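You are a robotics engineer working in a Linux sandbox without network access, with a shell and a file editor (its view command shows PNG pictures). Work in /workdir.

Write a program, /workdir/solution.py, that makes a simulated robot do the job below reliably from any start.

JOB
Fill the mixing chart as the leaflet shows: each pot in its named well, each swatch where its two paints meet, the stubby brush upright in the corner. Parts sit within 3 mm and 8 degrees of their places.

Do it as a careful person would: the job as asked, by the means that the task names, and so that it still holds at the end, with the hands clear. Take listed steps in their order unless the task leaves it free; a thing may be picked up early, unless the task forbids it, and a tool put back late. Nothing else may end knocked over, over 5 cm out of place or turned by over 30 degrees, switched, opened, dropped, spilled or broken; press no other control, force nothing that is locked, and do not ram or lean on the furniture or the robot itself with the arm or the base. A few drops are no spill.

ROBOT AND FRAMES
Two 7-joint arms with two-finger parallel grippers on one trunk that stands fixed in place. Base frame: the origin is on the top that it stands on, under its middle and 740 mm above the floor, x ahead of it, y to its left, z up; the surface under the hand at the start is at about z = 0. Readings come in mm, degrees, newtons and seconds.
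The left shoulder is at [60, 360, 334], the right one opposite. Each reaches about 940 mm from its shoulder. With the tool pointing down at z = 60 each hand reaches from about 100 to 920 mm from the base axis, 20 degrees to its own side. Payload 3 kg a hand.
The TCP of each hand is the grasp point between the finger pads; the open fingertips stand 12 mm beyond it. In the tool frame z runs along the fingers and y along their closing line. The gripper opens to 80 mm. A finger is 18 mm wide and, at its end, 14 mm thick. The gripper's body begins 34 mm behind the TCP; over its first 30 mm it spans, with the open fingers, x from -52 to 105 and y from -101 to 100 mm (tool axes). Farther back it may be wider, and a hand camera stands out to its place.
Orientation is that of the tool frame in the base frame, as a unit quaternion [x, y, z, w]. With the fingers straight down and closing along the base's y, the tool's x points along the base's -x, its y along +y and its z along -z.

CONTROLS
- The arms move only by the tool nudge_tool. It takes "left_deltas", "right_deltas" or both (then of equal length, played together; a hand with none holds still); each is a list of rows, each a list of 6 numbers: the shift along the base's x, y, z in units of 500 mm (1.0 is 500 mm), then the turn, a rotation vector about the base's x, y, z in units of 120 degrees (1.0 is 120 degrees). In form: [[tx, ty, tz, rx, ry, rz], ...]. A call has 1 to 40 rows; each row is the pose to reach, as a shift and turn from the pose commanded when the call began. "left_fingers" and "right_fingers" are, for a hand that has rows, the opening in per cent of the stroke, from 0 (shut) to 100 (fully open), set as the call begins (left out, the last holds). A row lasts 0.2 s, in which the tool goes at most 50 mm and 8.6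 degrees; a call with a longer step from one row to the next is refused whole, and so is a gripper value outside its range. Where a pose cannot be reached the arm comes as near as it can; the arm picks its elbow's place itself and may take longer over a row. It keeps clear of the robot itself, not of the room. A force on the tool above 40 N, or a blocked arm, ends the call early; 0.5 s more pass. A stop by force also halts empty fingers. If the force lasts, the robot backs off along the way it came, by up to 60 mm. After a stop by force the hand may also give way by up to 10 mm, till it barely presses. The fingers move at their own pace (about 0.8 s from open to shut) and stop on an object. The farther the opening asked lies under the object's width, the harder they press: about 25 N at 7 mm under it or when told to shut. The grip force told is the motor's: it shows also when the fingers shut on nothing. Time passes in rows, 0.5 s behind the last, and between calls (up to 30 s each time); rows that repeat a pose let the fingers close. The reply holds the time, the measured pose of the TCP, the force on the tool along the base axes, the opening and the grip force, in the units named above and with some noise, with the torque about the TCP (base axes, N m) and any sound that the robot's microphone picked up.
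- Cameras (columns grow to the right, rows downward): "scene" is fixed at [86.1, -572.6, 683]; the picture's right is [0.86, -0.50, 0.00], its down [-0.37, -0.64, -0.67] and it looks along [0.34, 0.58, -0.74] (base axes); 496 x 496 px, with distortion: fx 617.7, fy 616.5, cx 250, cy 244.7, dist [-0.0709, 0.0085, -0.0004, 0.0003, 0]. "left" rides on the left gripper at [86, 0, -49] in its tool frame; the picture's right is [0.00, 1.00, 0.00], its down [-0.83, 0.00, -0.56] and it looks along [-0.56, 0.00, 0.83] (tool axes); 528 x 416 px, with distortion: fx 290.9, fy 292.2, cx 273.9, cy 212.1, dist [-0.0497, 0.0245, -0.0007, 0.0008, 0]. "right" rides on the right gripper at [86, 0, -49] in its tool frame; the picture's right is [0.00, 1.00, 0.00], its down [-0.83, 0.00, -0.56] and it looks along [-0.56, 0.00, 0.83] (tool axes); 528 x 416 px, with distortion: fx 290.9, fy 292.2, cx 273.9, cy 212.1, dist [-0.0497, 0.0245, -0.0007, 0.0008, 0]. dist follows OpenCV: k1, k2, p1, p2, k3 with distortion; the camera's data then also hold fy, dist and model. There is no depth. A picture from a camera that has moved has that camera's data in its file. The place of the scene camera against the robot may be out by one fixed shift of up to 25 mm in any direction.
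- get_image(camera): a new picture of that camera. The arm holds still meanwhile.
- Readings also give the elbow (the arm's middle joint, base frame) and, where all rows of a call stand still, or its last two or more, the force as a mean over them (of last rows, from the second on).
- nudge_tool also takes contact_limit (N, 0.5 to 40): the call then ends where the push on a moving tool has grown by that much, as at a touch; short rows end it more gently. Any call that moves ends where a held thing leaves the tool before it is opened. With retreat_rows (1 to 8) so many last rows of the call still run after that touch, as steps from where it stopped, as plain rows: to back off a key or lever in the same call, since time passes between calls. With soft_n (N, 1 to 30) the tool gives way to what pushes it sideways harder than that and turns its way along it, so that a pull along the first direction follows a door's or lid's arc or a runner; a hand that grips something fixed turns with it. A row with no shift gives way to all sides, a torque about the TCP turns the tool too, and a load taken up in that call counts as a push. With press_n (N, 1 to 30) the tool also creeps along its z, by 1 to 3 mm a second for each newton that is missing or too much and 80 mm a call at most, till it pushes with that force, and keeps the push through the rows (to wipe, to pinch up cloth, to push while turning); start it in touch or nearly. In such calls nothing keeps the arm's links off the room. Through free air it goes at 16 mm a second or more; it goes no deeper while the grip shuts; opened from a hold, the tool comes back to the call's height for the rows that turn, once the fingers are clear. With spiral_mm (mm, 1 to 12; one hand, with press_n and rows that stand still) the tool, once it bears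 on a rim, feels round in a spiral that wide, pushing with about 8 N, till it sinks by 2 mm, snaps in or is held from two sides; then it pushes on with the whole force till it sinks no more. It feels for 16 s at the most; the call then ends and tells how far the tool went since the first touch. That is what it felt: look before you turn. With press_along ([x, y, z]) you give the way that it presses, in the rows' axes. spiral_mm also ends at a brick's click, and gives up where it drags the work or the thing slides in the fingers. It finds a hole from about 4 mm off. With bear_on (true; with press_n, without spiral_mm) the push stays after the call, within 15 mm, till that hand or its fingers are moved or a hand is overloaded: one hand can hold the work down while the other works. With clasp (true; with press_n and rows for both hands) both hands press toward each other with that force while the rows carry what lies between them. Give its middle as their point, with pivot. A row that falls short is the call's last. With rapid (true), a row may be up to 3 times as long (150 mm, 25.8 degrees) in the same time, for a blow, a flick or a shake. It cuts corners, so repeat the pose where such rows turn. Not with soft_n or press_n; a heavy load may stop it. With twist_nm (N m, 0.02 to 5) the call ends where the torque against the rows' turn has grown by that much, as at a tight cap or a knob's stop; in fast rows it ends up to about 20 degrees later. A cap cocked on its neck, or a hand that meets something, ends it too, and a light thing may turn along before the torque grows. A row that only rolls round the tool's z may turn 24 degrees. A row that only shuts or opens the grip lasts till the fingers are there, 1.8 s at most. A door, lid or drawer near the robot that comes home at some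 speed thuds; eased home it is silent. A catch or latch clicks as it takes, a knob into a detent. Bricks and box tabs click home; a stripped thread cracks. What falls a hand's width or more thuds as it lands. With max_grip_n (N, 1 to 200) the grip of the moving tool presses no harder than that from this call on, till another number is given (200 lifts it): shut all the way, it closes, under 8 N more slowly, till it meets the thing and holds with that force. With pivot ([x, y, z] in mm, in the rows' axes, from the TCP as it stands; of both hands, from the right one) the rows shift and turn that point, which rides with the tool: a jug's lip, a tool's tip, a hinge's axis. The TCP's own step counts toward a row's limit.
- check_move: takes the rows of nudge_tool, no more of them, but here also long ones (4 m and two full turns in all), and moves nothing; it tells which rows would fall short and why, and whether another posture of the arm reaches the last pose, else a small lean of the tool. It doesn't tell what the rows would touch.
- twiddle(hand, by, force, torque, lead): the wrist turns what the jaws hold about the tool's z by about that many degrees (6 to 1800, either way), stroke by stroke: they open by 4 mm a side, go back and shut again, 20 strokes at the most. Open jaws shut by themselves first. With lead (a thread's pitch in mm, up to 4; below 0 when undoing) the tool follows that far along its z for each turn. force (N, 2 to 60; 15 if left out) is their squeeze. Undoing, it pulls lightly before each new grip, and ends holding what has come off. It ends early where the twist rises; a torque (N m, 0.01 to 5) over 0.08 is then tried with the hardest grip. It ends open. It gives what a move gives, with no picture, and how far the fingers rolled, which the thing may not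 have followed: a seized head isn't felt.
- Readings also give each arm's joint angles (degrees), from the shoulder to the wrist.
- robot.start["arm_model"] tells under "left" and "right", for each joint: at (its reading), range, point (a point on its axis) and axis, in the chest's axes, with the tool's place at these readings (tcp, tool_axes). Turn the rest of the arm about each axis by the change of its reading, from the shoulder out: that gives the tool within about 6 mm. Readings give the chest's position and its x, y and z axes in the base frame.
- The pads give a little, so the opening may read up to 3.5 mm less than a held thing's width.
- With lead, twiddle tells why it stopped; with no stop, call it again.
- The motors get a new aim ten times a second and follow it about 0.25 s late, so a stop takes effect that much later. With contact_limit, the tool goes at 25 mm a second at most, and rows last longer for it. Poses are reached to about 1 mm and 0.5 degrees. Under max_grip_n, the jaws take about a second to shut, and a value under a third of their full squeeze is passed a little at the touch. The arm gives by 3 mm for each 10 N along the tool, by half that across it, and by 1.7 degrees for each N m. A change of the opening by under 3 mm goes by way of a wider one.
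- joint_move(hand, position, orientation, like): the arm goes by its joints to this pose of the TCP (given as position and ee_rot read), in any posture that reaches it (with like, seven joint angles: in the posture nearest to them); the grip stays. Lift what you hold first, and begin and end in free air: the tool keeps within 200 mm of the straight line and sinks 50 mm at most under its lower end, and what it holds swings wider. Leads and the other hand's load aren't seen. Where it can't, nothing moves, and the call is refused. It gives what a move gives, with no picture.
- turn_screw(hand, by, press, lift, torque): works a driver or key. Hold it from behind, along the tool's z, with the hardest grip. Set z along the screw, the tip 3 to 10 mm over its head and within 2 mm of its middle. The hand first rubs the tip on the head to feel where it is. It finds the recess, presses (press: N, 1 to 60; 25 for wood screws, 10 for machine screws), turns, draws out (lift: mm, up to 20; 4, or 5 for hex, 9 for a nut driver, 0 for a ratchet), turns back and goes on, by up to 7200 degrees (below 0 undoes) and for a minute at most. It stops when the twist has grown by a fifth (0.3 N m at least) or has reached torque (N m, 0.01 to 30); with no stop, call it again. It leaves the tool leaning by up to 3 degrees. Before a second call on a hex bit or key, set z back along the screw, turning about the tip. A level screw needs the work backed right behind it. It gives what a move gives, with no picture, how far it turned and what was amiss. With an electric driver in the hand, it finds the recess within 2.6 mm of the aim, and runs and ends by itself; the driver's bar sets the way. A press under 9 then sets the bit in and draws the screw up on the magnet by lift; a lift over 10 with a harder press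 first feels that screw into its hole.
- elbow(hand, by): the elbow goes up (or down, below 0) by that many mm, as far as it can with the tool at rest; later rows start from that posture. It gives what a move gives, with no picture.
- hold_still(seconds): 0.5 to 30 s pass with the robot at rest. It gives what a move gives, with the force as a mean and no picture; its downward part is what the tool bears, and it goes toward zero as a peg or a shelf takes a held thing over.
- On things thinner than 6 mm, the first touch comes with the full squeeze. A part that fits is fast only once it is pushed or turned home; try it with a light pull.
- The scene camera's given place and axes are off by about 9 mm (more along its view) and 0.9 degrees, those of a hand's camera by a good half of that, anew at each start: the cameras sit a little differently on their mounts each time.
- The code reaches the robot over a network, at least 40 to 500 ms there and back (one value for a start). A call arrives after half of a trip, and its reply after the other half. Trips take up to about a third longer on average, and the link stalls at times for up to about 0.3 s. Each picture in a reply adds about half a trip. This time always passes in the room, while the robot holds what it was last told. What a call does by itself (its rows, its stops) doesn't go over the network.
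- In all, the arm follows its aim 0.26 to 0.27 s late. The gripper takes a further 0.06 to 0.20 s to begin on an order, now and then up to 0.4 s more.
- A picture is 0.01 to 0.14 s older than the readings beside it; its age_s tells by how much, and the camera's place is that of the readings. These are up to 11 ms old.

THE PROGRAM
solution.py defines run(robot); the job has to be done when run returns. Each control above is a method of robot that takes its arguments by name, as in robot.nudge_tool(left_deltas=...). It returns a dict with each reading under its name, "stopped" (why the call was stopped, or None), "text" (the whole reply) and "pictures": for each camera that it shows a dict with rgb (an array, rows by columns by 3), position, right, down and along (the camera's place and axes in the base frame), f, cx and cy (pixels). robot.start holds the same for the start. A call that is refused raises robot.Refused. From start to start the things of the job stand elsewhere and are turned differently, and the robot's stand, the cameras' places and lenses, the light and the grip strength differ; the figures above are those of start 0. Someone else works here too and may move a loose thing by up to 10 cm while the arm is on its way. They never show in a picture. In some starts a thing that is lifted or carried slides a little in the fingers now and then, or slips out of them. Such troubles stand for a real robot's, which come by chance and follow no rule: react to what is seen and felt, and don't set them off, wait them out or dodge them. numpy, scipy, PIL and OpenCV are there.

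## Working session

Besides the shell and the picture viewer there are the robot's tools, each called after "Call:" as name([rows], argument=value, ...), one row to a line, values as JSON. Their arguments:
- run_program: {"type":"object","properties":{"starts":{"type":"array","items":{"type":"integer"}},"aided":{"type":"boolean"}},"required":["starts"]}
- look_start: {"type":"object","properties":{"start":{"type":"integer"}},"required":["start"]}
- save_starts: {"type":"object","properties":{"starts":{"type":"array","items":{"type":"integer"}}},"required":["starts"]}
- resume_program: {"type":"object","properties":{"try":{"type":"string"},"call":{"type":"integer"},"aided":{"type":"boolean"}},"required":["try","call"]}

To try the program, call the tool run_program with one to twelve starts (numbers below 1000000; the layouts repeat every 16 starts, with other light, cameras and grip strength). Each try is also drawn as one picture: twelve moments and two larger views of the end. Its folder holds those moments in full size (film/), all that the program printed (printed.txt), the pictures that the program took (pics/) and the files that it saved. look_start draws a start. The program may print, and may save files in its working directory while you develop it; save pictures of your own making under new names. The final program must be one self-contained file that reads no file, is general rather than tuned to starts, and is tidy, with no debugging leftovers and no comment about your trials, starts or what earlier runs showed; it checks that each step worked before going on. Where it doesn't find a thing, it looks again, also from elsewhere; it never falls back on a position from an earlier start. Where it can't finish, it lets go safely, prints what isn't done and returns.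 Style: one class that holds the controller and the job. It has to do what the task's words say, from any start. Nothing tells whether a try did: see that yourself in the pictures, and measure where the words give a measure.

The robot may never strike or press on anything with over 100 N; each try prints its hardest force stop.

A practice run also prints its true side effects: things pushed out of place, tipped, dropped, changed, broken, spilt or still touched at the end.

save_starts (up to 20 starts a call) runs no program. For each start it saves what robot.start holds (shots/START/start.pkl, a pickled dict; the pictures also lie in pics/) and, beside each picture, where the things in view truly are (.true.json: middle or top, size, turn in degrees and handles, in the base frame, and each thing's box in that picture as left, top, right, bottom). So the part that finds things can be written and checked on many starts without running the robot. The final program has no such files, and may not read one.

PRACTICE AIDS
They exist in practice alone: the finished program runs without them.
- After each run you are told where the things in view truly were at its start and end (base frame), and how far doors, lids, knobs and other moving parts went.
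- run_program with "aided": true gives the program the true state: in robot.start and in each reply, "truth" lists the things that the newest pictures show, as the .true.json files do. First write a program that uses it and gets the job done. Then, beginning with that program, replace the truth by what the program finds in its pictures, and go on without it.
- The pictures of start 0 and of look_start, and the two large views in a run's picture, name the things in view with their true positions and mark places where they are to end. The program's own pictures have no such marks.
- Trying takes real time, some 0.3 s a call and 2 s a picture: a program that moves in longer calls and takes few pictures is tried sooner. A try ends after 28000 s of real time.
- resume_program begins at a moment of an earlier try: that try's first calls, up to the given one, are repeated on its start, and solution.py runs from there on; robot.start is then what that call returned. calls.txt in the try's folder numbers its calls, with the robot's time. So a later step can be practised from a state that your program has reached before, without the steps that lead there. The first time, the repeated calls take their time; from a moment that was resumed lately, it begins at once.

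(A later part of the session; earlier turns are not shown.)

```bash
cd /workdir; cat src/e_motion.py
```

```text
    # ---- Arms ----

    def call(self, control, **arguments):
        """Runs one control, keeps its readings and tells why it was stopped, if it was."""
        self.state.update(getattr(self.robot, control)(**arguments))
        if self.load:
            name, width = self.load.name, self.load.width
            self.frames[name] = self.tool(self.active) @ self.load.grip
            if self.state[self.active + "_width"] < 12:
                self.load, self.aim = None, self.tool(self.active)
                self.lose(name)
                self.set_fingers(width)
                raise RuntimeError(f"the {name} slipped out of the fingers")
        return self.state["stopped"]

    def tool(self, hand):
        frame = pose(self.state[hand + "_position"])
        frame[:3, :3] = Rotation.from_quat(self.state[hand + "_ee_rot"]).as_matrix()
        return frame

    def joints(self, hand):
        return np.array(self.state[hand + "_joint angles"], float)

    def forward(self, hand, joints):
        """For rows of joint angles: the tool's frames, and each joint's axis and a point on it."""
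        model, axes, pivots = self.models[hand], [], []
        frames = pose(np.tile(self.state["chest position"], (len(joints), 1)))
        for axis, point, angle in zip(unit(model["axis"]), model["point"], np.radians(joints - model["at"]).T):
            axes.append(frames[:, :3, :3] @ axis)
            pivots.append(frames[:, :3, :3] @ point + frames[:, :3, 3])
            cross, angle = np.cross(np.eye(3), axis), angle[:, None, None]
            frames[:, :3, :3] = frames[:, :3, :3] @ (np.eye(3) + np.sin(angle) * cross
                                                     + (1 - np.cos(angle)) * (cross @ cross))
            frames[:, :3, 3] = pivots[-1] - frames[:, :3, :3] @ point
        tool = pose(model["tcp"])
        tool[:3, :3] = Rotation.from_matrix(model["tool_axes"].T).as_matrix()
        return frames @ tool, np.stack(axes, 1), np.stack(pivots, 1)

    def inverse(self, hand, goals, seeds, rounds=30):
        """Joint angles that reach the goals, close to the seeds and off the limits, and which goals they do reach."""
        low, high = self.models[hand]["range"].T
        joints, scale = seeds.copy(), np.repeat([1 / 300, np.pi / 180], 3)
        for left in range(rounds, -1, -1):
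            frames, axes, pivots = self.forward(hand, joints)
            errors = between(frames, goals) * scale
            if not left:
                return joints, norm(errors, axis=1) < 0.005
            rates = np.dstack([np.cross(axes, frames[:, None, :3, 3] - pivots) / 300, axes])
            ease = 0.15 * (seeds - joints) * [0, 0, 1, 0, 0.5, 0, 0]
            ease = np.radians(ease + 0.5 * (np.clip(joints, low + 20, high - 20) - joints)) * (left > 6)
            errors -= (ease[:, None] @ rates)[:, 0]
            spread = rates.transpose(0, 2, 1) @ rates + 1e-3 * np.eye(6)
            step = np.degrees((rates @ np.linalg.solve(spread, errors[..., None]))[..., 0] + ease)
            joints = np.clip(joints + step / np.maximum(1, abs(step).max(1, keepdims=True) / 25), low + 4, high - 4)

    def seeds(self, hand, goals, swing=0):
        """Elbow-up postures that face the goals, with the elbow swung aside and the hand turned their way."""
        model, joints = self.models[hand], np.tile([0.0, 0, swing, 0, 0, 60, -45], (len(goals), 1))
        wrists = goals[:, :3, 3] - 207 * goals[:, :3, 2] - model["point"][0]
        joints[:, 0] = bearing(wrists.T) * np.sign(model["axis"][0, 2]) - swing
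        joints[:, 1], joints[:, 3] = 10, 130
        frames, axes, _ = self.forward(hand, joints)
        twist = np.degrees(np.arctan2((np.cross(frames[:, :3, 1], goals[:, :3, 1]) * axes[:, 6]).sum(1),
                                      (frames[:, :3, 1] * goals[:, :3, 1]).sum(1)))
        joints[:, 6] += twist
        return joints

    def arm_spheres(self, hand, joints):
        """Middles and radii of balls that enclose the arm between shoulder and hand."""
        _, axes, pivots = self.forward(hand, joints)
        shoulder, upper, elbow, wrist = (pivots[:, i] for i in (1, 2, 3, 4))
        forearm = axes[:, 4] * np.sign(((elbow - wrist) * axes[:, 4]).sum(1, keepdims=True))
        balls = [(0.4 * shoulder + 0.6 * upper, 65), (0.1 * shoulder + 0.9 * upper, 70), (pivots[:, 6], 52)]
        balls += [(wrist + forearm * length, 62) for length in (0, 80, 160, 240, 320)]
        for side in (-1, 1):
            balls += [(elbow + side * 50 * axes[:, 3], 65), (wrist + side * 70 * axes[:, 5], 55),
                      (wrist + side * 65 * axes[:, 5] + 90 * forearm, 45)]
        return np.stack([middle for middle, _ in balls], 1), np.array([radius for _, radius in balls])

    def hand_spheres(self, width, load=None):
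        """Middles, in the tool's frame, and radii of balls on the hand, its camera and what it holds."""
        groups = [(grid((-7, 7), (-1, 1), z) * (1, width / 2 + out, 1), 2)
                  for z, out in ((10, 2), (10, 12), (-6, 2), (-6, 12.5), (-18, 19), (-28, 24))]
        groups += [(grid(span(18, 12), span(96, 16), -39), 5), (grid(0, span(78, 26), (-62, -98, -132)), 25),
                   (grid((-48, -32), (-12, 12), (-52, -84)), 4), (grid((40, 65), 0, -92), 12),
                   (grid(95, 0, -70), 23), (grid(0, 0, (-150, -195)), 46)]
        if load:
            kind = PARTS[load.name][0]
            hull = self.shapes[kind][0][::3]
            groups.append((apply(load.grip, hull - np.sign(hull) * 1.5), 0.5))
        return np.vstack([points for points, _ in groups]), np.concatenate([[r] * len(p) for p, r in groups])

    def other_arm(self, hand):
        """The other arm as solids, where it stands or, if it is out, where it will be parked."""
        other, = set(HANDS) - {hand}
        joints = self.home(other)[1] if other == self.active else self.joints(other)
        middles, radii = self.arm_spheres(other, joints[None])
        wrist = solid(self.forward(other, joints[None])[0][0] @ pose((30, 0, -90)), (170, 205, 205), pad=10)
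        return [wrist] + [solid(pose(p), [2 * r] * 3, r, pad=5) for p, r in zip(middles[0], radii)]

    def hand_room(self, frames, spheres, solids):
        return (self.distance(apply(frames, spheres[0]), solids) - spheres[1]).min(-1)

    def arm_room(self, hand, joints):
        """The arm's distance from the room and the other arm, or the hand's from the zones around the arms' feet."""
        middles, radii = self.arm_spheres(hand, joints)
        zones = [solid(pose(model["point"][0] * (1, 1, 0)), (2 * radius, 2 * radius, 2 * top), radius)
                 for side, model in self.models.items() for radius, top in ((109, 147), (100, 400 * (side != hand)))]
        guards = np.array([(0, -80, -60), (0, 0, -60), (0, 80, -60), (86, 0, -49)]), np.array([50, 50, 50, 3])
        return np.minimum((self.distance(middles, self.fixtures() + self.other_arm(hand)) - radii).min(-1),
                          self.hand_room(self.forward(hand, joints)[0], guards, zones))

    def postures(self, hand, goals, spheres, solids, lift=0.0):
        """For each goal of the tool: a cost (inf if it can't be had) and the joint angles lift above it."""
        costs, postures = np.full(len(goals), np.inf), np.zeros((len(goals), 7))
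        low, high = self.models[hand]["range"].T
        solids = solids + self.other_arm(hand)
        room = np.min([self.hand_room(raised(goals, h), spheres, solids) for h in {0, lift / 2, lift}], 0)
        for swing in (0, -45, 45):
            todo = np.flatnonzero((room > 0) & (costs > 40))
            if len(todo):
                lower, good = self.inverse(hand, goals[todo], self.seeds(hand, goals[todo], swing))
                upper, also = self.inverse(hand, raised(goals[todo], lift), lower, 6 if lift else 0)
                gap = np.minimum(self.arm_room(hand, lower), self.arm_room(hand, upper))
                strain = np.maximum(16 - np.minimum(lower - low, high - lower), 0).sum(1)
                cost = 3 * strain + np.maximum(20 - gap, 0) + 0.1 * abs(lower[:, 1:6] - (0, 0, 120, 0, 60)).sum(1)
                for where in (frame for side, frame in self.shunned if side == hand):
                    apart = norm(between(raised(goals[todo], lift), where).reshape(-1, 2, 3), axis=-1)
                    cost += (apart[:, 0] < 30) * (15 + 200 * (apart[:, 1] < 14))
                better = good & also & (gap > 0) & (cost < costs[todo])
                costs[todo[better]], postures[todo[better]] = cost[better], upper[better]
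        return costs, postures

    def home(self, hand):
        """Where an arm waits, high over its own side: the tool's frame and the joint angles."""
        goal = pose([(340, 370 * HANDS[hand], 470)]) @ DOWN
        return goal[0], self.inverse(hand, goal, self.seeds(hand, goal))[0][0]

    def route(self, hand, goal, joints, barred):
        """Postures that lead to the goal by moves straight in the joints: low, direct, clear and not barred."""
        start, here = self.joints(hand), self.tool(hand)
        spheres = self.hand_spheres(self.state[hand + "_width"], self.load)
        solids = self.solids(self.load and self.load.name) + self.other_arm(hand)

        def room(path):
            return np.minimum(self.hand_room(self.forward(hand, path)[0], spheres, solids), self.arm_room(hand, path))

        def clear(i, j):
            shares = np.linspace(0, 1, int(abs(nodes[j] - nodes[i]).max() / 1.5) + 3)[:, None]
            path = nodes[i] + shares * (nodes[j] - nodes[i])
            gaps, out = room(path), np.minimum(abs(path - start).max(1), abs(path - joints).max(1))
            return (gaps > np.minimum(least + 0.5 * out, 10)).all()

        nodes, least = np.array([start, joints]), min(room(np.array([start, joints])).min(), 0) - 1
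        if not barred and clear(0, 1):
            return nodes[1:]
        shares, lifts, outs = grid((0, 0.5, 1), (0, 45, 120, 260), (0, 1)).T
        vias = np.array([moved(here, share * between(here, goal)) for share in shares])
        vias[:, :3, 3] += np.outer(lifts, UP) + np.outer(outs, (1, 1, 0)) * 0.4 * ((340, 0, 0) - vias[:, :3, 3])
        vias, good = self.inverse(hand, vias, start + shares[:, None] * (joints - start))
        vias = np.vstack([vias[good], self.home(hand)[1]])
        nodes = np.vstack([nodes, vias[room(vias) > 10]])
        heights = self.forward(hand, nodes)[0][:, 2, 3]
        lengths = norm((nodes[:, None] - nodes) * (1, 1, 1, 1, 0.6, 0.6, 0.3), axis=-1) + 10
        lengths += 0.1 * np.maximum(heights[:, None], heights)
        for one, other in barred:
            lengths[np.ix_(abs(nodes - one).max(1) < 18, abs(nodes - other).max(1) < 18)] = 0
        checked = set()
        while True:
            before, chain = dijkstra(lengths, indices=0, return_predecessors=True)[1], [1]
            if before[1] < 0:
                raise RuntimeError("no clear way for the arm")
            while chain[0]:
                chain.insert(0, before[chain[0]])
            for pair in zip(chain, chain[1:]):
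                if pair not in checked and not clear(*pair):
                    lengths[pair] = 0
                    break
                checked.add(pair)
            else:
                return nodes[chain[1:]]

    def note_aim(self, goal, stopped):
        """Keeps track of the pose last commanded, from which the next rows count: the joints stick a little."""
        miss = between(goal, self.tool(self.active))
        gains = np.where(abs(miss) > 1.8, 1, 0.25)
        gains[2] = 1 if stopped else gains[2]
        self.aim = moved(goal, miss * gains)

    def swing(self, hand, goal, like):
        """One move straight in the joints."""
        stopped = self.call("joint_move", hand=hand, position=goal[:3, 3].tolist(), like=like.tolist(),
                            orientation=Rotation.from_matrix(goal[:3, :3]).as_quat().tolist())
        self.note_aim(goal, stopped)
        if stopped:
            raise RuntimeError(f"the {hand} arm was stopped on its way")

    def follow(self, hand, goal, joints):
        """Goes to the goal by a clear route, and by another one where the robot refuses a leg."""
        barred = []
        for _ in range(4):
            try:
                for target in self.route(hand, goal, joints, barred):
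                    start = self.joints(hand)
                    for like in np.linspace(start, target, int(abs(target - start)[:6].max() / 55) + 2)[1:]:
                        self.swing(hand, goal if (like == joints).all() else self.forward(hand, like[None])[0][0], like)
                return
            except self.robot.Refused:
                barred.append((self.joints(hand), target))
        raise RuntimeError(f"the {hand} arm refuses the way")

    def travel(self, hand, goal, joints):
        """Takes the arm through free air to the goal, which is shunned if that fails; the other arm parks first."""
        if self.active not in (None, hand):
            self.park(self.active)
        self.active, load = hand, self.load
        try:
            self.follow(hand, goal, joints)
        except RuntimeError:
            if self.load is load:
                self.shunned.append((hand, goal))
            raise

    def park(self, hand):
        self.travel(hand, *self.home(hand))
        self.active = None

    def nudge(self, rows, **options):
        return self.call("nudge_tool", **{self.active + "_deltas": np.asarray(rows, float).tolist()}, **options)

    def slide(self, goal, pace=25.0, **limits):
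        """A short straight move of the tool, by pace mm a row; tells why it was stopped, if it was."""
        step = between(self.aim, goal)
        count = min(int(max(norm(step[:3]) / pace, norm(step[3:]) / 6)) + 1, 40)
        stopped = self.nudge(np.outer(np.arange(1, count + 1) / count, step / np.repeat([500, 120], 3)), **limits)
        self.note_aim(goal, stopped)
        return stopped

    def set_fingers(self, width):
        self.nudge(np.zeros((3, 6)), **{self.active + "_fingers": min(100.0, 100 * width / STROKE)})

    def look(self):
        self.call("hold_still", seconds=0.5)
        return self.develop(self.active, self.robot.get_image(camera=self.active)["pictures"][self.active])

    def look_at(self, point, distance, yaw=0.0, slant=0.0, hand=None):
        """A list with one view of the point from about that far, slanting toward the bearing yaw, or an empty one."""
        hand = hand or ("left" if point[1] > 150 else "right")
        turns, slants, extras = grid(span(90, 30), span(30, 15), (0, 70, 140)).T
        cameras = pose(point, yaw + turns, -(slant + slants)) @ pose((0, 0, 0), 90, 0, 180)
        goals = cameras @ pose(np.outer(-distance - extras, UP)) @ inv(self.camera)
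        order = np.argsort(abs(turns) / 30 + abs(slants) / 12 + extras / 50)
        for batch in np.split(order, [1, 12]):
            costs, postures = self.postures(hand, goals[batch], self.hand_spheres(STROKE + 30), self.solids())
            for i in np.flatnonzero(costs < 70)[:2]:
                try:
                    self.travel(hand, goals[batch[i]], postures[i])
                except RuntimeError:
                    continue
                if self.state[hand + "_width"] < STROKE - 5:
                    self.set_fingers(STROKE)
                return [self.look()]
        return []
```

```bash
cd /workdir; cat src/f_job.py
```

```text
    # ---- Getting to know the table ----

    def find_board(self):
        """Looks from high up, from one place after another, until the board shows."""
        for x, y in product((330, 450), (50, -250, 350)):
            for view in self.look_at((x, y, 0), 450, slant=10, hand="right"):
                seen = self.spot_board(view, pose((x, y, BOARD[2]), -90), 160, 30)
                if seen is not None:
                    self.move_board(seen)
                    return view, seen
        raise RuntimeError("the board is not in sight")

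    def find_room(self):
        """Finds the leaflet, and gives the views ahead, to the right and to the left that show the room."""
        middle, ahead = self.board[:3, 3] * (1, 1, 0), []
        for yaw in (0, -25, 25):
            ahead += self.look_at(middle + (230, 0, 60), 480, yaw, 38, "right")
            self.leaflet = self.spot_leaflet(ahead)
            if self.leaflet is not None:
                return (ahead, self.look_at((450, middle[1] - 450, 0), 500, -20, 20, "right"),
                        self.look_at((400, middle[1] + 450, 0), 500, 60, 30, "left"))
        raise RuntimeError("the leaflet is not in sight")

    def measure_room(self, ahead, right, left):
        """Measures the leaflet, the walls behind it and to the left, and the table's open edge on the right."""
        leaflet, middle = self.spot_leaflet(ahead), self.board[1, 3]
        self.leaflet = self.leaflet if leaflet is None else leaflet
        back = self.spot_line(ahead + right, pose(grid(np.arange(self.leaflet[0, 3] + 100, 1100, 2), middle, 0), 90))
        edge = self.spot_line(right, pose(grid(380, np.arange(middle - 250, -1100, -3), 0)))
        side = self.spot_line(left, pose(grid(380, np.arange(middle + 250, 1200, 3), 0)))
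        self.walls = [self.walls[0] if back is None else back[0], self.walls[1] if side is None else side[1]]
        self.table_edge = self.table_edge if edge is None else edge[1] + 15

    def get_ready(self):
        """Raises the hands, finds board and room, calibrates both cameras on the board and surveys the table."""
        lifts = {hand: np.outer(np.linspace(0.1, 1, 10), [0, 0, (420 - self.tool(hand)[2, 3]) / 500, 0, 0, 0])
                 for hand in HANDS}
        self.call("nudge_tool", **{hand + "_deltas": rows.tolist() for hand, rows in lifts.items()})
        self.park("left")
        sightings, room = [self.find_board()], self.find_room()
        self.measure_room(*room)
        for hand, side in HANDS.items():
            for yaw, slant, distance in ((0, 0, 300), (70, 25, 230), (-70, 25, 230), (0, 35, 220), (0, -15, 210)):
                for view in self.look_at(self.board[:3, 3], distance, yaw * side, slant, hand):
                    seen = self.spot_board(view, self.board, 32, 2)
                    sightings += [] if seen is None else [(view, seen)]
        if min(sum(view.hand == hand for view, _ in sightings) for hand in HANDS) < 2:
            raise RuntimeError("the board shows in too few views")
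        self.calibrate(sightings)
        views = sum(room, []) + [view for view, _ in sightings]
        for view in views:
            view.frame = view.mount @ self.fix[view.hand]
        self.measure_room(*room)
        self.margin = 7.0
        for yaw, slant in ((0, 5), (40, 20)):
            if len(self.frames) < len(PARTS):
                self.survey(views, yaw, slant)
        self.sort_names(views)

    def survey(self, views, yaw, slant):
        """Adds views of the whole table to the given ones, and finds the parts that are not known in them."""
        for y, x in product(np.linspace(self.table_edge + 180, self.walls[1] - 200, 4), (self.walls[0] - 240, 200)):
            views += self.look_at((x, y, 0), 340, yaw, slant * np.sign(x - 300))
        tiles = self.table_points(36)
        tiles = tiles[~self.over_board(tiles, -10)]
        self.scan(views, sorted(tiles, key=lambda tile: -self.clutter(tile, views)), 0.1)

    def seek(self, name, near, turn=0):
        """Finds a part again: from three sides around where it last was, then farther out, then all over."""
        views = []
        for distance, reach in ((230, 110), (340, 220)):
            for yaw, slant in ((0, 5), (65, 28), (-65, 28)):
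                views += self.look_at((*near[:2], 0), distance, yaw + turn, slant)
            self.check_board(views[-3:])
            self.review(views[-3:])
            self.scan(views, self.tiles(near, reach), 0.45)
            self.scan(views, self.tiles(near, min(reach, 150)), 0.25, tumbled=True)
            if name in self.frames:
                return
        self.survey(views, 30 + turn, 15)

    def check_board(self, views):
        """Follows the board as it is nudged about, and brings the views that show it into line with each other."""
        parts = [self.body_of(*item) for item in self.frames.items()]
        sightings = [(view, self.spot_board(view, self.board, 10, 2, parts, (9, 9, 0.5, 0.2, 0.2, 4)))
                     for view in views if self.support("board", self.board[None], [view], parts)[1] > 40]
        found = [(view, seen) for view, seen in sightings if seen is not None]
        if sightings and not found:
            self.lost["board"] = self.board[:3, 3]
            raise RuntimeError("the board is not where it was")
        if found:
            self.move_board(found[0][1])
        for view, seen in found[1:]:
            view.frame = found[0][1] @ inv(seen) @ view.frame

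    # ---- Choosing grasps and places ----

    def closing_lines(self, name):
        """The directions along which the fingers can close on a part, each with the part's width there."""
        kind, frame = PARTS[name][0], self.frames[name]
        size, axes = SIZE[kind], frame[:3, :3]
        if kind == "swatch":
            return [(axes[:, i] * side, size[i]) for i, side in product(range(3), (-1, 1)) if abs(axes[2, i]) < 0.72]
        if abs(frame[2, 2]) > 0.95:
            return [(line, size[0]) for line in (frame @ pose(yaw=np.arange(0, 360, 15)))[:, :3, 0]]
        return [(unit(np.cross(axes[:, 2], UP)) * side, size[0]) for side in (-1, 1)]

    def grasp_point(self, name, tilt):
        """Where the TCP takes a part: with the fingertips clear of what it lies on, and of the board once it sits."""
        kind, frame = PARTS[name][0], self.frames[name]
        upright, bottom = frame[2, 2] > 0.8, self.lowest(kind, frame)
        point = frame[:3, 3] + frame[:3, 2] * (GRIP_HEIGHT[kind] - SIZE[kind][2] / 2) * (upright or kind == "brush")
        floor = max(bottom + upright * (DEPTH - 1), BOARD[2] - 1 if self.over_board(point, 5) else 0)
        tips = 12 * np.cos(np.radians(tilt)) + 9 * np.sin(np.radians(abs(tilt)))
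        point[2] = max(point[2], floor + tips + 2.5, 2 * frame[2, 3] - bottom - 27)
        return point

    def grasps(self, name, tilts, skews, shifts, gaps):
        """Ways to take a part. The fingers may lean, sit off its middle, or come askew so that closing turns it."""
        kind, frame, options = PARTS[name][0], self.frames[name], []
        standing = kind in RINGS and abs(frame[2, 2]) > 0.95
        points = {tilt: self.grasp_point(name, tilt) for tilt in tilts}
        for line, width in self.closing_lines(name):
            fingers, slope = unit(line * line[2] - UP), np.degrees(np.arcsin(line[2]))
            axes = pose()
            axes[:3, :3] = np.c_[np.cross(line, fingers), line, fingers]
            length = norm(axes[:3, 0] @ frame[:3, :3] * SIZE[kind])
            turns = [(skew, 0) for skew in skews if abs(skew) <= 0.75 * length * (not standing)]
            turns += [(0, slope)] * int(abs(slope) > 6)
            offsets = np.unique(np.clip(shifts, *max(length / 2 - 11, 4.5) * np.array([-1, 1])))
            lifts = (0, 5) if standing and len(shifts) > 1 else (0,)
            for tilt, (skew, roll), shift, lift, gap in product(tilts, turns, offsets, lifts, gaps):
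                square = pose(points[tilt] + UP * lift) @ axes @ pose((shift, 0, 0))
                load = Record(name=name, width=width, grip=inv(square @ pose(pitch=tilt)) @ frame, sure=True)
                cost = 0.5 * abs(tilt) + 0.7 * abs(slope) + 0.3 * abs(roll) + 2 * (abs(skew) + abs(shift) + lift)
                options.append(Record(tool=square @ pose(roll=roll) @ pose(yaw=skew, pitch=tilt), load=load,
                                      opening=width + gap + 16 * bool(skew), cost=cost + 3 * (16 - gap)))
        return options

    def free_spots(self, hand, name):
        """Open places on the table, near a part and in easy reach, where it could be taken up again in any way."""
        points, solids, spots = self.table_points(30), self.solids(name)[1:], []
        feet = {side: norm((points - model["point"][0])[:, :2], axis=1) for side, model in self.models.items()}
        merit = 3 * np.minimum(self.distance(points + UP * 10, solids), 65)
        merit += np.minimum(self.distance(points + UP * 70, solids), 150)
        merit += np.minimum(points[:, 1] - self.table_edge, 100) + np.minimum(points[:, 0], 220)
        merit += np.minimum(np.minimum(*feet.values()), 260) - np.maximum(feet[hand], 560)
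        merit -= 0.1 * norm(points - self.frames[name][:3, 3], axis=1)
        for _ in range(4):
            spots.append(points[merit.argmax()])
            merit[norm(points - spots[-1], axis=1) < 65] = -np.inf
        return spots

    def choose(self, hand, load, frames, costs, start):
        """The cheapest of the frames at which the hand can leave its load, or None."""
        tools, solids = frames @ inv(load.grip), self.solids(load.name)
        strains, postures = self.postures(hand, tools, self.hand_spheres(load.width + 8), solids, HOVER)
        totals = costs + strains + 0.08 * abs(postures - start).sum(1)
        best = totals.argmin()
        goal = Record(frame=frames[best], joints=postures[best], cost=totals[best], final=not np.any(costs))
        return goal if goal.cost < np.inf else None

    def layover(self, hand, load, start):
        """Where to set a part down for a new grasp, turned toward upright about the fingers' closing line."""
        kind = PARTS[load.name][0]
        frame = self.settled(kind, pose(-self.frames[load.name][:3, 3]) @ self.frames[load.name])
        line, options = (frame @ inv(load.grip))[:3, 1], []
        for turn, whole in ((0, 0), (90, 90), (-90, -90), (68, 90), (-68, -90)):
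            if not turn or (frame[2, 2] < 0.7 and load.sure and (turn == whole or kind != "brush")):
                rest, turned = (moved(frame, np.r_[0, 0, 0, line * angle]) for angle in (whole, turn))
                options.append((150 * (1 - rest[2, 2]) + abs(whole - turn), raised(turned, -self.lowest(kind, turned))))
        spots, yaws = self.free_spots(hand, load.name), np.arange(0, 360, 30)
        for cost, turned in sorted(options, key=lambda option: option[0]):
            frames = np.concatenate([pose(spot, yaws) @ turned for spot in spots])
            choice = self.choose(hand, load, frames, 150 + cost + 12 * np.arange(len(spots)).repeat(len(yaws)), start)
            if choice:
                return choice
        return None

    def destination(self, hand, load, start, aside, limit=np.inf):
        """The part's place on the chart if it can go there as it is held, else a place on the table, else None."""
        yaws = np.arange(0, 360, 15 if PARTS[load.name][0] in RINGS else 180)
        goal = None if aside or not load.sure else self.choose(hand, load, self.slot(load.name, yaws), 0, start)
        return goal or (self.layover(hand, load, start) if limit > 150 else None)

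    def plan(self, name, aside=False):
        """The best hand and grasp for a part, judged by both the taking and the leaving, or None."""
        solids, best, limit = self.solids(), None, np.inf
        for *variants, enough in GRASPS:
            grasps = self.grasps(name, *variants)
            for hand, opening in product(HANDS, sorted({grasp.opening for grasp in grasps})):
                group = [grasp for grasp in grasps if grasp.opening == opening]
                tools, spheres = np.array([grasp.tool for grasp in group]), self.hand_spheres(opening)
                costs, postures = self.postures(hand, tools, spheres, solids, HOVER)
                costs += [grasp.cost for grasp in group] + 0.03 * abs(postures - self.joints(hand)).sum(1)
                costs += 5 * np.clip(6 - self.hand_room(tools, spheres, self.solids(name)[1:]), 0, 6)
                costs += 8 * (hand != self.active) + 0.06 * max(0, -HANDS[hand] * tools[0, 1, 3])
                for i in np.argsort(costs)[:3]:
                    load, left = group[i].load, limit - costs[i] if costs[i] < limit else 0
                    goal = left and self.destination(hand, load, postures[i], aside, left)
                    if goal and goal.cost < left:
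                        best = Record(hand=hand, joints=postures[i], aside=aside, final=goal.final, **vars(group[i]))
                        limit = costs[i] + goal.cost
            if limit < enough + 150 * aside:
                break
        return best

    def make_way(self, name, spot, seated):
        """A plan that sets aside the nearest other part around a spot, or None; placed ones only if seated is set."""
        gaps = {other: norm(frame[:2, 3] - spot[:2]) + 45 * self.seated(other)
                for other, frame in self.frames.items() if other != name and (seated or not self.seated(other))}
        plans = (self.plan(other, aside=True) for other in sorted(gaps, key=gaps.get) if gaps[other] < 125)
        return next(filter(None, plans), None)

    def next_step(self, name, staged):
        """A plan for the part itself, or for another that is in its way, or None."""
        place = self.slot(name)[:3, 3]
        if not self.vacant(name):
            return self.make_way(name, place, False)
        plan = self.plan(name)
        if not plan:
            return self.make_way(name, self.frames[name][:3, 3], self.over_board(self.frames[name][:3, 3]))
        return staged and not plan.final and self.make_way(name, place, False) or plan

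    # ---- Handling ----

    def pick(self, plan):
        """Looks at the part from just above, grasps it and lifts it."""
        hand, name = plan.hand, plan.load.name
        before, above = self.frames[name], raised(plan.tool, HOVER)
        self.travel(hand, above, plan.joints)
        self.set_fingers(plan.opening)
        self.review([self.look()], [name])
        if self.lost:
            raise RuntimeError(f"not where it was: {', '.join(self.lost)}")
        tool = self.frames[name] @ inv(before) @ plan.tool
        if self.hand_room(tool, self.hand_spheres(plan.opening), self.solids()) < -1.5:
            raise RuntimeError(f"the hand has no room at the {name}")
        self.way_out = raised(tool, HOVER)
        stopped = self.slide(self.way_out) or self.slide(tool, contact_limit=5)
        if not stopped and norm(between(self.tool(hand), tool)) < 3.5:
            self.set_fingers(0)
            width, held = self.state[hand + "_width"] + 0.7, inv(self.tool(hand))
            if -5.5 < width - plan.load.width < 9:
                sure = width < plan.load.width + 1.5
                grip = pose((held @ tool)[:3, 3] * (1, 0, 1)) @ plan.load.grip if sure else held @ self.frames[name]
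                self.load = Record(name=name, width=max(width, plan.load.width), grip=grip, sure=sure)
                self.rise()
                return
            self.set_fingers(width + 8)
        self.shunned.append((hand, above))
        self.lose(name)
        raise RuntimeError(f"the fingers got no hold of the {name}")

    def rise(self):
        """Brings the hand back up the way it came down."""
        if self.way_out is not None:
            self.slide(raised(self.aim, self.way_out[2, 3] - self.aim[2, 3]))
            self.way_out = None

    def gauge(self, view):
        """Measures how the part sits between the fingers, if it shows; tells whether it has slid there."""
        name, tool = self.load.name, self.tool(view.hand)
        kind, axes = PARTS[name][0], level_axes(tool)
        guess, _ = self.search(kind, self.frames[name][None], [view], [], grid(span(2, 1), span(1.5, 0.75), 0) @ axes.T)
        kept, support = self.fit(kind, guess, [view], [], (2, 1.5, 0.3, 0.5, 1, 1), axes)
        frame, best, pads = kept, support + 0.06, apply(tool, grid((-7, 0, 7), 0, (0, 5, 10)))
        for angle in span(36, 6):
            frames = [moved(kept, np.r_[axes @ (x, 0, z), axes[:, 1] * angle])
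                      for x, z in grid(span(8, 4), np.arange(-16, 7, 2))]
            start, _ = self.search(kind, np.array(frames), [view], [], grid(span(2, 1), span(0.7, 0.7), 0) @ axes.T)
            found, merit = self.fit(kind, start, [view], [], (2, 1.5, 2, 0.5, 4, 1), axes)
            change = norm(between(kept, found) * np.repeat([1, 0.7], 3))
            held = self.distance(pads, [solid(found, SIZE[kind])]).min() < 0
            if held and change > 1.5 and merit - 0.004 * change > best:
                frame, best = found, merit - 0.004 * change
        if best < 0.5:
            self.load.sure = False
            return False
        self.frames[name], self.load.grip = frame, inv(tool) @ frame
        return frame is not kept

    def insert(self, slot):
        """Lowers the held part into its place, feeling for it where it meets the rim; tells whether it went in."""
        name, tool = self.load.name, slot @ inv(self.load.grip)
        axes, offsets = level_axes(tool), grid(span(4, 0.25), span(4, 0.25), 0)
        bias = self.biases.setdefault((self.active, PARTS[name][0]), np.zeros(3))
        belief = np.exp(-norm((offsets - bias) / (2, 1.1, 1), axis=1) ** 2)
        for _ in range(4):
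            aim = pose(axes @ offsets[belief.argmax()]) @ tool
            if self.slide(raised(aim, DEPTH + 3.5), contact_limit=6):
                return False
            if not self.slide(raised(aim, -2.5), 2.5, contact_limit=3.5):
                self.load.sure = False
                return False
            *landed, height = (self.frames[name] - slot)[:3, 3] @ axes
            if height < 3:
                bias[:2] += 0.4 * (landed - bias[:2])
                return True
            belief *= 1 - 0.9 * np.exp(-(norm(offsets[:, :2] - landed, axis=1) / 0.9) ** 2)
        self.nudge(np.zeros((2, 6)), press_n=3, spiral_mm=4, press_along=[0, 0, -1])
        self.aim = self.tool(self.active)
        return self.frames[name][2, 3] - slot[2, 3] < 3

    def set_down(self):
        """Lowers the held part straight down until it touches; tells whether it did."""
        name = self.load.name
        rest = raised(self.aim, -self.lowest(PARTS[name][0], self.frames[name]))
        return bool(self.slide(raised(rest, 6), contact_limit=4) or self.slide(raised(rest, -20), 2.5, contact_limit=3))

    def release(self):
        width, self.load = self.state[self.active + "_width"], None
        self.set_fingers(width + 8.5)
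        self.rise()

    def deliver(self, aside):
        """Takes the held part to its place or to a free spot on the table, lets go there and checks the result."""
        hand, name, misses = self.active, self.load.name, 0
        for _ in range(6):
            goal = self.destination(hand, self.load, self.joints(hand), aside or misses > 1)
            if not goal:
                break
            self.travel(hand, raised(goal.frame @ inv(self.load.grip), HOVER), goal.joints)
            view, board = self.look(), self.board
            if self.gauge(view) or (goal.final and not self.load.sure):
                continue
            if goal.final:
                self.check_board([view])
            frame, self.way_out = self.board @ inv(board) @ goal.frame, self.aim
            if self.insert(frame) if goal.final else self.set_down():
                self.release()
                self.frames[name] = frame if goal.final else self.settled(PARTS[name][0], self.frames[name])
                view = self.look()
                if goal.final:
                    self.check_board([view])
                self.review([view], [name])
                return
            misses += 1
            self.rise()
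        raise RuntimeError(f"the {name} could not be left where it should")

    def let_go(self):
        """Lowers the held part straight down until it rests, and opens the fingers there."""
        name, self.way_out = self.load.name, self.aim
        self.set_down()
        self.release()
        self.lose(name)

    # ---- The job ----

    def recover(self):
        """Gets back to a safe state: the hand up and empty, and everything found that was lost."""
        self.rise()
        if self.load:
            try:
                self.deliver(aside=True)
            except RuntimeError:
                if self.load:
                    self.let_go()
        if self.lost.pop("board", None) is not None:
            self.find_board()
        for _ in range(3):
            if self.lost:
                name = next(iter(self.lost))
                self.seek(name, self.lost[name])
                self.lost.pop(name, None)

    def place(self, name):
        """Brings one part to its place, over as many grasps as it takes."""
        last, staged = self.board[:3, 3], False
        for attempt in range(14):
            try:
                last = self.lost.get(name, last)
                self.recover()
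                if self.seated(name):
                    return
                if name not in self.frames:
                    self.seek(name, last, 30 * (attempt % 3 - 1))
                    if name not in self.frames:
                        return
                    continue
                frame, plan = self.frames[name], self.next_step(name, staged and self.frames[name][2, 2] > 0.9)
                if not plan:
                    return
                self.pick(plan)
                self.deliver(plan.aside)
                staged = not plan.final and frame[2, 2] > 0.9
            except (RuntimeError, self.robot.Refused) as trouble:
                self.report(trouble)

    def fill(self):
        """Places the parts in the leaflet's order, going back for any that had to make way."""
        given_up = []
        for _ in range(2 * len(PARTS)):
            waiting = [name for name in PARTS if not self.seated(name) and name not in given_up]
            if not waiting:
                return
            self.place(waiting[0])
            if not self.seated(waiting[0]):
                given_up.append(waiting[0])

    def inspect(self):
        """Looks over the whole chart from three sides and checks each part that is taken to be in its place."""
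        views = []
        for yaw, slant in ((0, 5), (60, 25), (-60, 25)):
            views += self.look_at(self.board[:3, 3], 270, yaw, slant)
        self.check_board(views)
        self.review(views, [name for name in PARTS if self.seated(name)], 0.3)
        self.sort_names(views)

    @staticmethod
    def report(trouble):
        print(f"Trouble: {trouble}.")

    def finish(self):
        """Lets go, clears the hands away and tells what is not done."""
        for step in (self.rise, lambda: self.load and self.let_go(), lambda: self.active and self.park(self.active)):
            try:
                step()
            except (RuntimeError, self.robot.Refused) as trouble:
                self.report(trouble)
        missing = [name for name in PARTS if not self.seated(name)]
        print(f"Not in place: {', '.join(missing)}." if missing else "The chart is complete.")

    def run(self):
        try:
            self.get_ready()
            for _ in range(3):
                self.fill()
                self.inspect()
                if all(map(self.seated, PARTS)):
                    break
        except (RuntimeError, self.robot.Refused) as trouble:
            self.report(trouble)
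        finally:
            self.finish()
```

```bash
cd /workdir; cat src/z_debug.py; cat dev/vt.py; ls runs/016_start40; ls runs/016_start40/pics | wc -l
```

```text
import pickle, time, traceback, copy
np.set_printoptions(precision=2, suppress=True, linewidth=200)
def _d(T):
    return '%s y%.0f t%.0f' % (T[:3, 3].round(1), np.degrees(np.arctan2(-T[0, 1], T[1, 1])), np.degrees(np.arctan2(T[2, 0], -T[2, 2])))
class Debug(MixingChart):
    def __init__(self, robot):
        self.f = open('log.txt', 'w'); self.n = 0; self.t0 = time.time(); self.shots = []; self.events = []; self.pecks = 0; self.sup = None
        super().__init__(robot)
    def log(self, *a):
        print('%4d %6.1f %5.0f' % (self.n, self.state['t'], time.time() - self.t0), *a, file=self.f, flush=True)
    def report(self, t):
        self.log('TROUBLE', t); self.events.append('%d:%s' % (self.n, str(t).replace('the ', '').replace(' swatch', '')[:34]))
    def call(self, control, **a):
        self.n += 1; h = self.active or 'left'; held = self.load and self.load.name
        try: r = super().call(control, **a)
        except self.robot.Refused as e:
            extra = ''
            if control == 'joint_move':
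                q = np.array([a['like']]); T = self.forward(h, q)[0]
                extra = (_d(T[0]), q.round(), 'arm', self.arm_room(h, q).round(), 'hand', self.hand_room(T, self.hand_spheres(self.state[h + '_width']), self.fixtures()[3:] + self.other_arm(h)).round())
            self.log('REFUSED', control, h, extra or a, e); raise
        except RuntimeError:
            self.log('SLIP', control, held, _d(self.tool(h)), self.state['stopped']); raise
        if control == 'joint_move':
            q = self.joints(h)[None]
            self.log('  jm', h, _d(self.tool(h)), 'err', norm(self.tool(h)[:3, 3] - a['position']).round(1), 'dq', abs(self.joints(h) - a['like']).max().round(0), self.joints(h).round(), 'w', self.state[h + '_width'], 'arm', self.arm_room(h, q).round(), r or '')
        if r and 'as much as was asked' not in r: self.log('STOP', control, r, self.state[h + '_contact_force'], _d(self.tool(h)))
        if any(w in self.state['text'] for w in ('sound', 'thud', 'click', 'heard')): self.log('SOUND', [l for l in self.state['text'].split('\n') if any(w in l for w in ('sound', 'thud', 'click', 'heard'))])
        return r
    def slide(self, goal, *a, **k):
        hand = self.active; q = self.joints(hand); r = super().slide(goal, *a, **k)
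        self.log('  sl', goal[:3, 3].round(1), 'err', between(goal, self.tool(hand)), k.get('contact_limit', ''), 'F', self.state[hand + '_contact_force'], 'dq', abs(self.joints(hand) - q).max().round(0), 'w', self.state[hand + '_width'], (r or '')[:18])
        if k.get('contact_limit') == 3.5:
            self.pecks += 1; self.log('  peck', ((self.frames[self.load.name] - self._slot)[:3, 3] @ level_axes(goal)), np.array(self.state[hand + '_contact_force']) @ level_axes(goal))
        return r
    def insert(self, slot):
        self._slot = slot; p = self.pecks; r = super().insert(slot); T = self.tool(self.active)
        self.log('INSERT', self.load.name, self.active, r, self.pecks - p, (self.frames[self.load.name] - slot)[:3, 3] @ level_axes(T), _d(T)); return r
    def set_fingers(self, width):
        super().set_fingers(width); hand = self.active; self.log('  fingers', round(width, 1), self.state[hand + '_width'], self.state[hand + '_grip_force'], 'F', self.state[hand + '_contact_force'])
    def develop(self, hand, picture):
        if hasattr(self, 'load'):
            self.n += 1
            self.shots.append(copy.deepcopy(dict(n=self.n, hand=hand, pic={k: v for k, v in picture.items() if k != 'rgb'}, state={k: v for k, v in self.state.items() if k not in ('pictures', 'truth')},
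                 **{k: getattr(self, k) for k in ('fix', 'board', 'leaflet', 'walls', 'table_edge', 'frames', 'lost', 'load', 'active', 'shunned', 'biases', 'aim', 'way_out', 'margin')})))
            self.log('  look', hand, len(self.shots) - 1)
        return super().develop(hand, picture)
    def calibrate(self, s):
        super().calibrate(s); self.log('CAL', len(s), self.board[:3, 3], bearing(self.board[:3, 0]).round(2), [between(pose(), f) for f in self.fix.values()], np.round(self.walls), round(self.table_edge), self.leaflet[:3, 3])
    def measure_room(self, *a):
        super().measure_room(*a); self.log('ROOM', np.round(self.walls), round(self.table_edge), self.leaflet[:3, 3].round())
    def scan(self, *a, **k):
        old = set(self.frames)
        if len(old) == len(PARTS): return
        super().scan(*a, **k)
        self.log('SCAN', a[2:], k, {n: (self.frames[n][:3, 3].round().tolist(), self.frames[n][2, 2].round(2).item()) for n in self.frames if n not in old}, 'missing', [n for n in PARTS if n not in self.frames])
    def plan(self, name, *a, **k):
        p = super().plan(name, *a, **k)
        self.log('PLAN', name, self.frames[name][:3, 3].round(), self.frames[name][2, :3], p and (p.hand, _d(p.tool), int(p.opening), 'final' if p.final else 'layover', p.aside)); return p
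    def refine(self, *a):
        r = super().refine(*a); self.ref = r; return r
    def track(self, name, views, least):
        old = self.frames[name]; seated = self.seated(name); super().track(name, views, least)
        self.log('TRACK' if least > .26 else '  track', name, 'seated' if seated else 'loose', 'ok' if name in self.frames else 'LOST', between(old, self.ref[0]), 'sup %.2f' % self.ref[1])
    def sort_names(self, views):
        old = dict(self.frames); super().sort_names(views)
        ch = [n for n in old if old[n] is not self.frames.get(n)]
        self.log('NAMES', ch)
        if ch: self.events.append('renamed %s' % ch)
    def fit(self, kind, start, *a, **k):
        r = super().fit(kind, start, *a, **k); self.sup = round(r[1], 2); self.fits = getattr(self, 'fits', [])[-3:] + [r]
        return r
    def check_board(self, views):
        old = self.board
        try: super().check_board(views)
        finally: self.log('BOARD', between(old, self.board)[[0, 1, 5]], self.sup, 'dz %.2f' % (self.fits[-1][0][2, 3] - BOARD[2]))
    def gauge(self, view):
        old = self.frames[self.load.name]; A = np.kron(np.eye(2), level_axes(self.tool(view.hand))); r = super().gauge(view)
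        new = self.frames[self.load.name]
        self.log('GAUGE', self.load.name, 'SLID' if r else 'ok' if self.load.sure else 'UNSURE', (between(old, new) @ A).round(1), '%.2f' % self.support(PARTS[self.load.name][0], new[None], [view], [])[0].item())
        if r or not self.load.sure: self.events.append('%d:%s' % (self.n, 'slid' if r else 'unsure'))
        return r
    def pick(self, plan):
        if self.n > 1500: raise SystemError('too many calls')
        super().pick(plan)
        if not self.load.sure: self.events.append('%d:rough' % self.n)
    def seek(self, name, *a):
        self.log('SEEK', name); self.events.append('seek ' + name.replace(' swatch', '')); return super().seek(name, *a)
def run(robot):
    J = Debug(robot)
    try: J.run()
    except Exception: J.log(traceback.format_exc()); print('CRASH', traceback.format_exc()[-300:])
    pickle.dump(J.shots, open('shots.pkl', 'wb'))
    print('calls', J.n, 'real', round(time.time() - J.t0), 'pecks', J.pecks, J.events[:14])
import sys,glob,pickle,time; sys.path.insert(0,'/workdir/dev')
exec(''.join(open(f).read() for f in sorted(glob.glob('/workdir/src/[a-y]_*.py'))))
np.set_printoptions(precision=2,suppress=True,linewidth=170)
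def mk(J,h,r,im):
    J.state.update(r); return J.develop(h,im['pictures'][h])
def yaw_of(T): return np.degrees(np.arctan2(T[1,0],T[0,0]))
def overlay(J,view,items,scale=2,crop=None,solids=[]):
    I=(np.clip(view.light/np.percentile(view.light,99),0,1)**(1/2.2)*255).astype(np.uint8)[:,:,::-1]
    I=cv2.resize(I,None,fx=scale,fy=scale,interpolation=cv2.INTER_CUBIC)
    for kind,T in items:
        _,px,n,sh=J.trace(view,kind,T[None],solids)
        for p in px[0][sh[0]]: cv2.circle(I,tuple(np.round(((p+.5)*scale-.5)*16).astype(int)),16,(0,255,255),-1,cv2.LINE_AA,4)
    if crop:
        c=(J.project(view,items[0][1][:3,3])*scale).astype(int); I=cv2.getRectSubPix(I,(crop,crop),tuple(map(float,c)))
    return I[::-1,::-1].copy()
def sheet(ims,cols,out='/workdir/pics/m.png'):
    ims=list(ims)
    while len(ims)%cols: ims.append(0*ims[0])
    cv2.imwrite(out,np.vstack([np.hstack(ims[i:i+cols]) for i in range(0,len(ims),cols)]))
def shots_of(run):
    """(shot metadata, picture) pairs of a debug run"""
    import os,json
    S=pickle.load(open(f'/workdir/runs/{run}/shots.pkl','rb'))
    files=sorted(glob.glob(f'/workdir/runs/{run}/pics/*_left.png')+glob.glob(f'/workdir/runs/{run}/pics/*_right.png'),key=lambda f:int(os.path.basename(f).split('_')[0]))
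    files=[f for f in files if not os.path.basename(f).startswith('000')]
    if len(files)!=len(S): print('MISMATCH',len(files),len(S))
    for s,f in zip(S,files):
        s['file']=f; s['pic']=dict(s['pic'],rgb=cv2.imread(f)[:,:,::-1].copy())
    return S
def revive(s,start=0):
    R=Record(start=pickle.load(open(f'/workdir/shots/{start}/start.pkl','rb')))
    J=MixingChart(R); J.state.update(s['state'])
    for k in ('fix','board','leaflet','walls','table_edge','frames','lost','load','active','shunned','biases','aim','way_out','margin'):
        if k in s: setattr(J,k,s[k])
    return J,J.develop(s['hand'],s['pic'])
calls.txt
film
film.png
log.txt
pics
printed.txt
shots.pkl
solution.py
268
```

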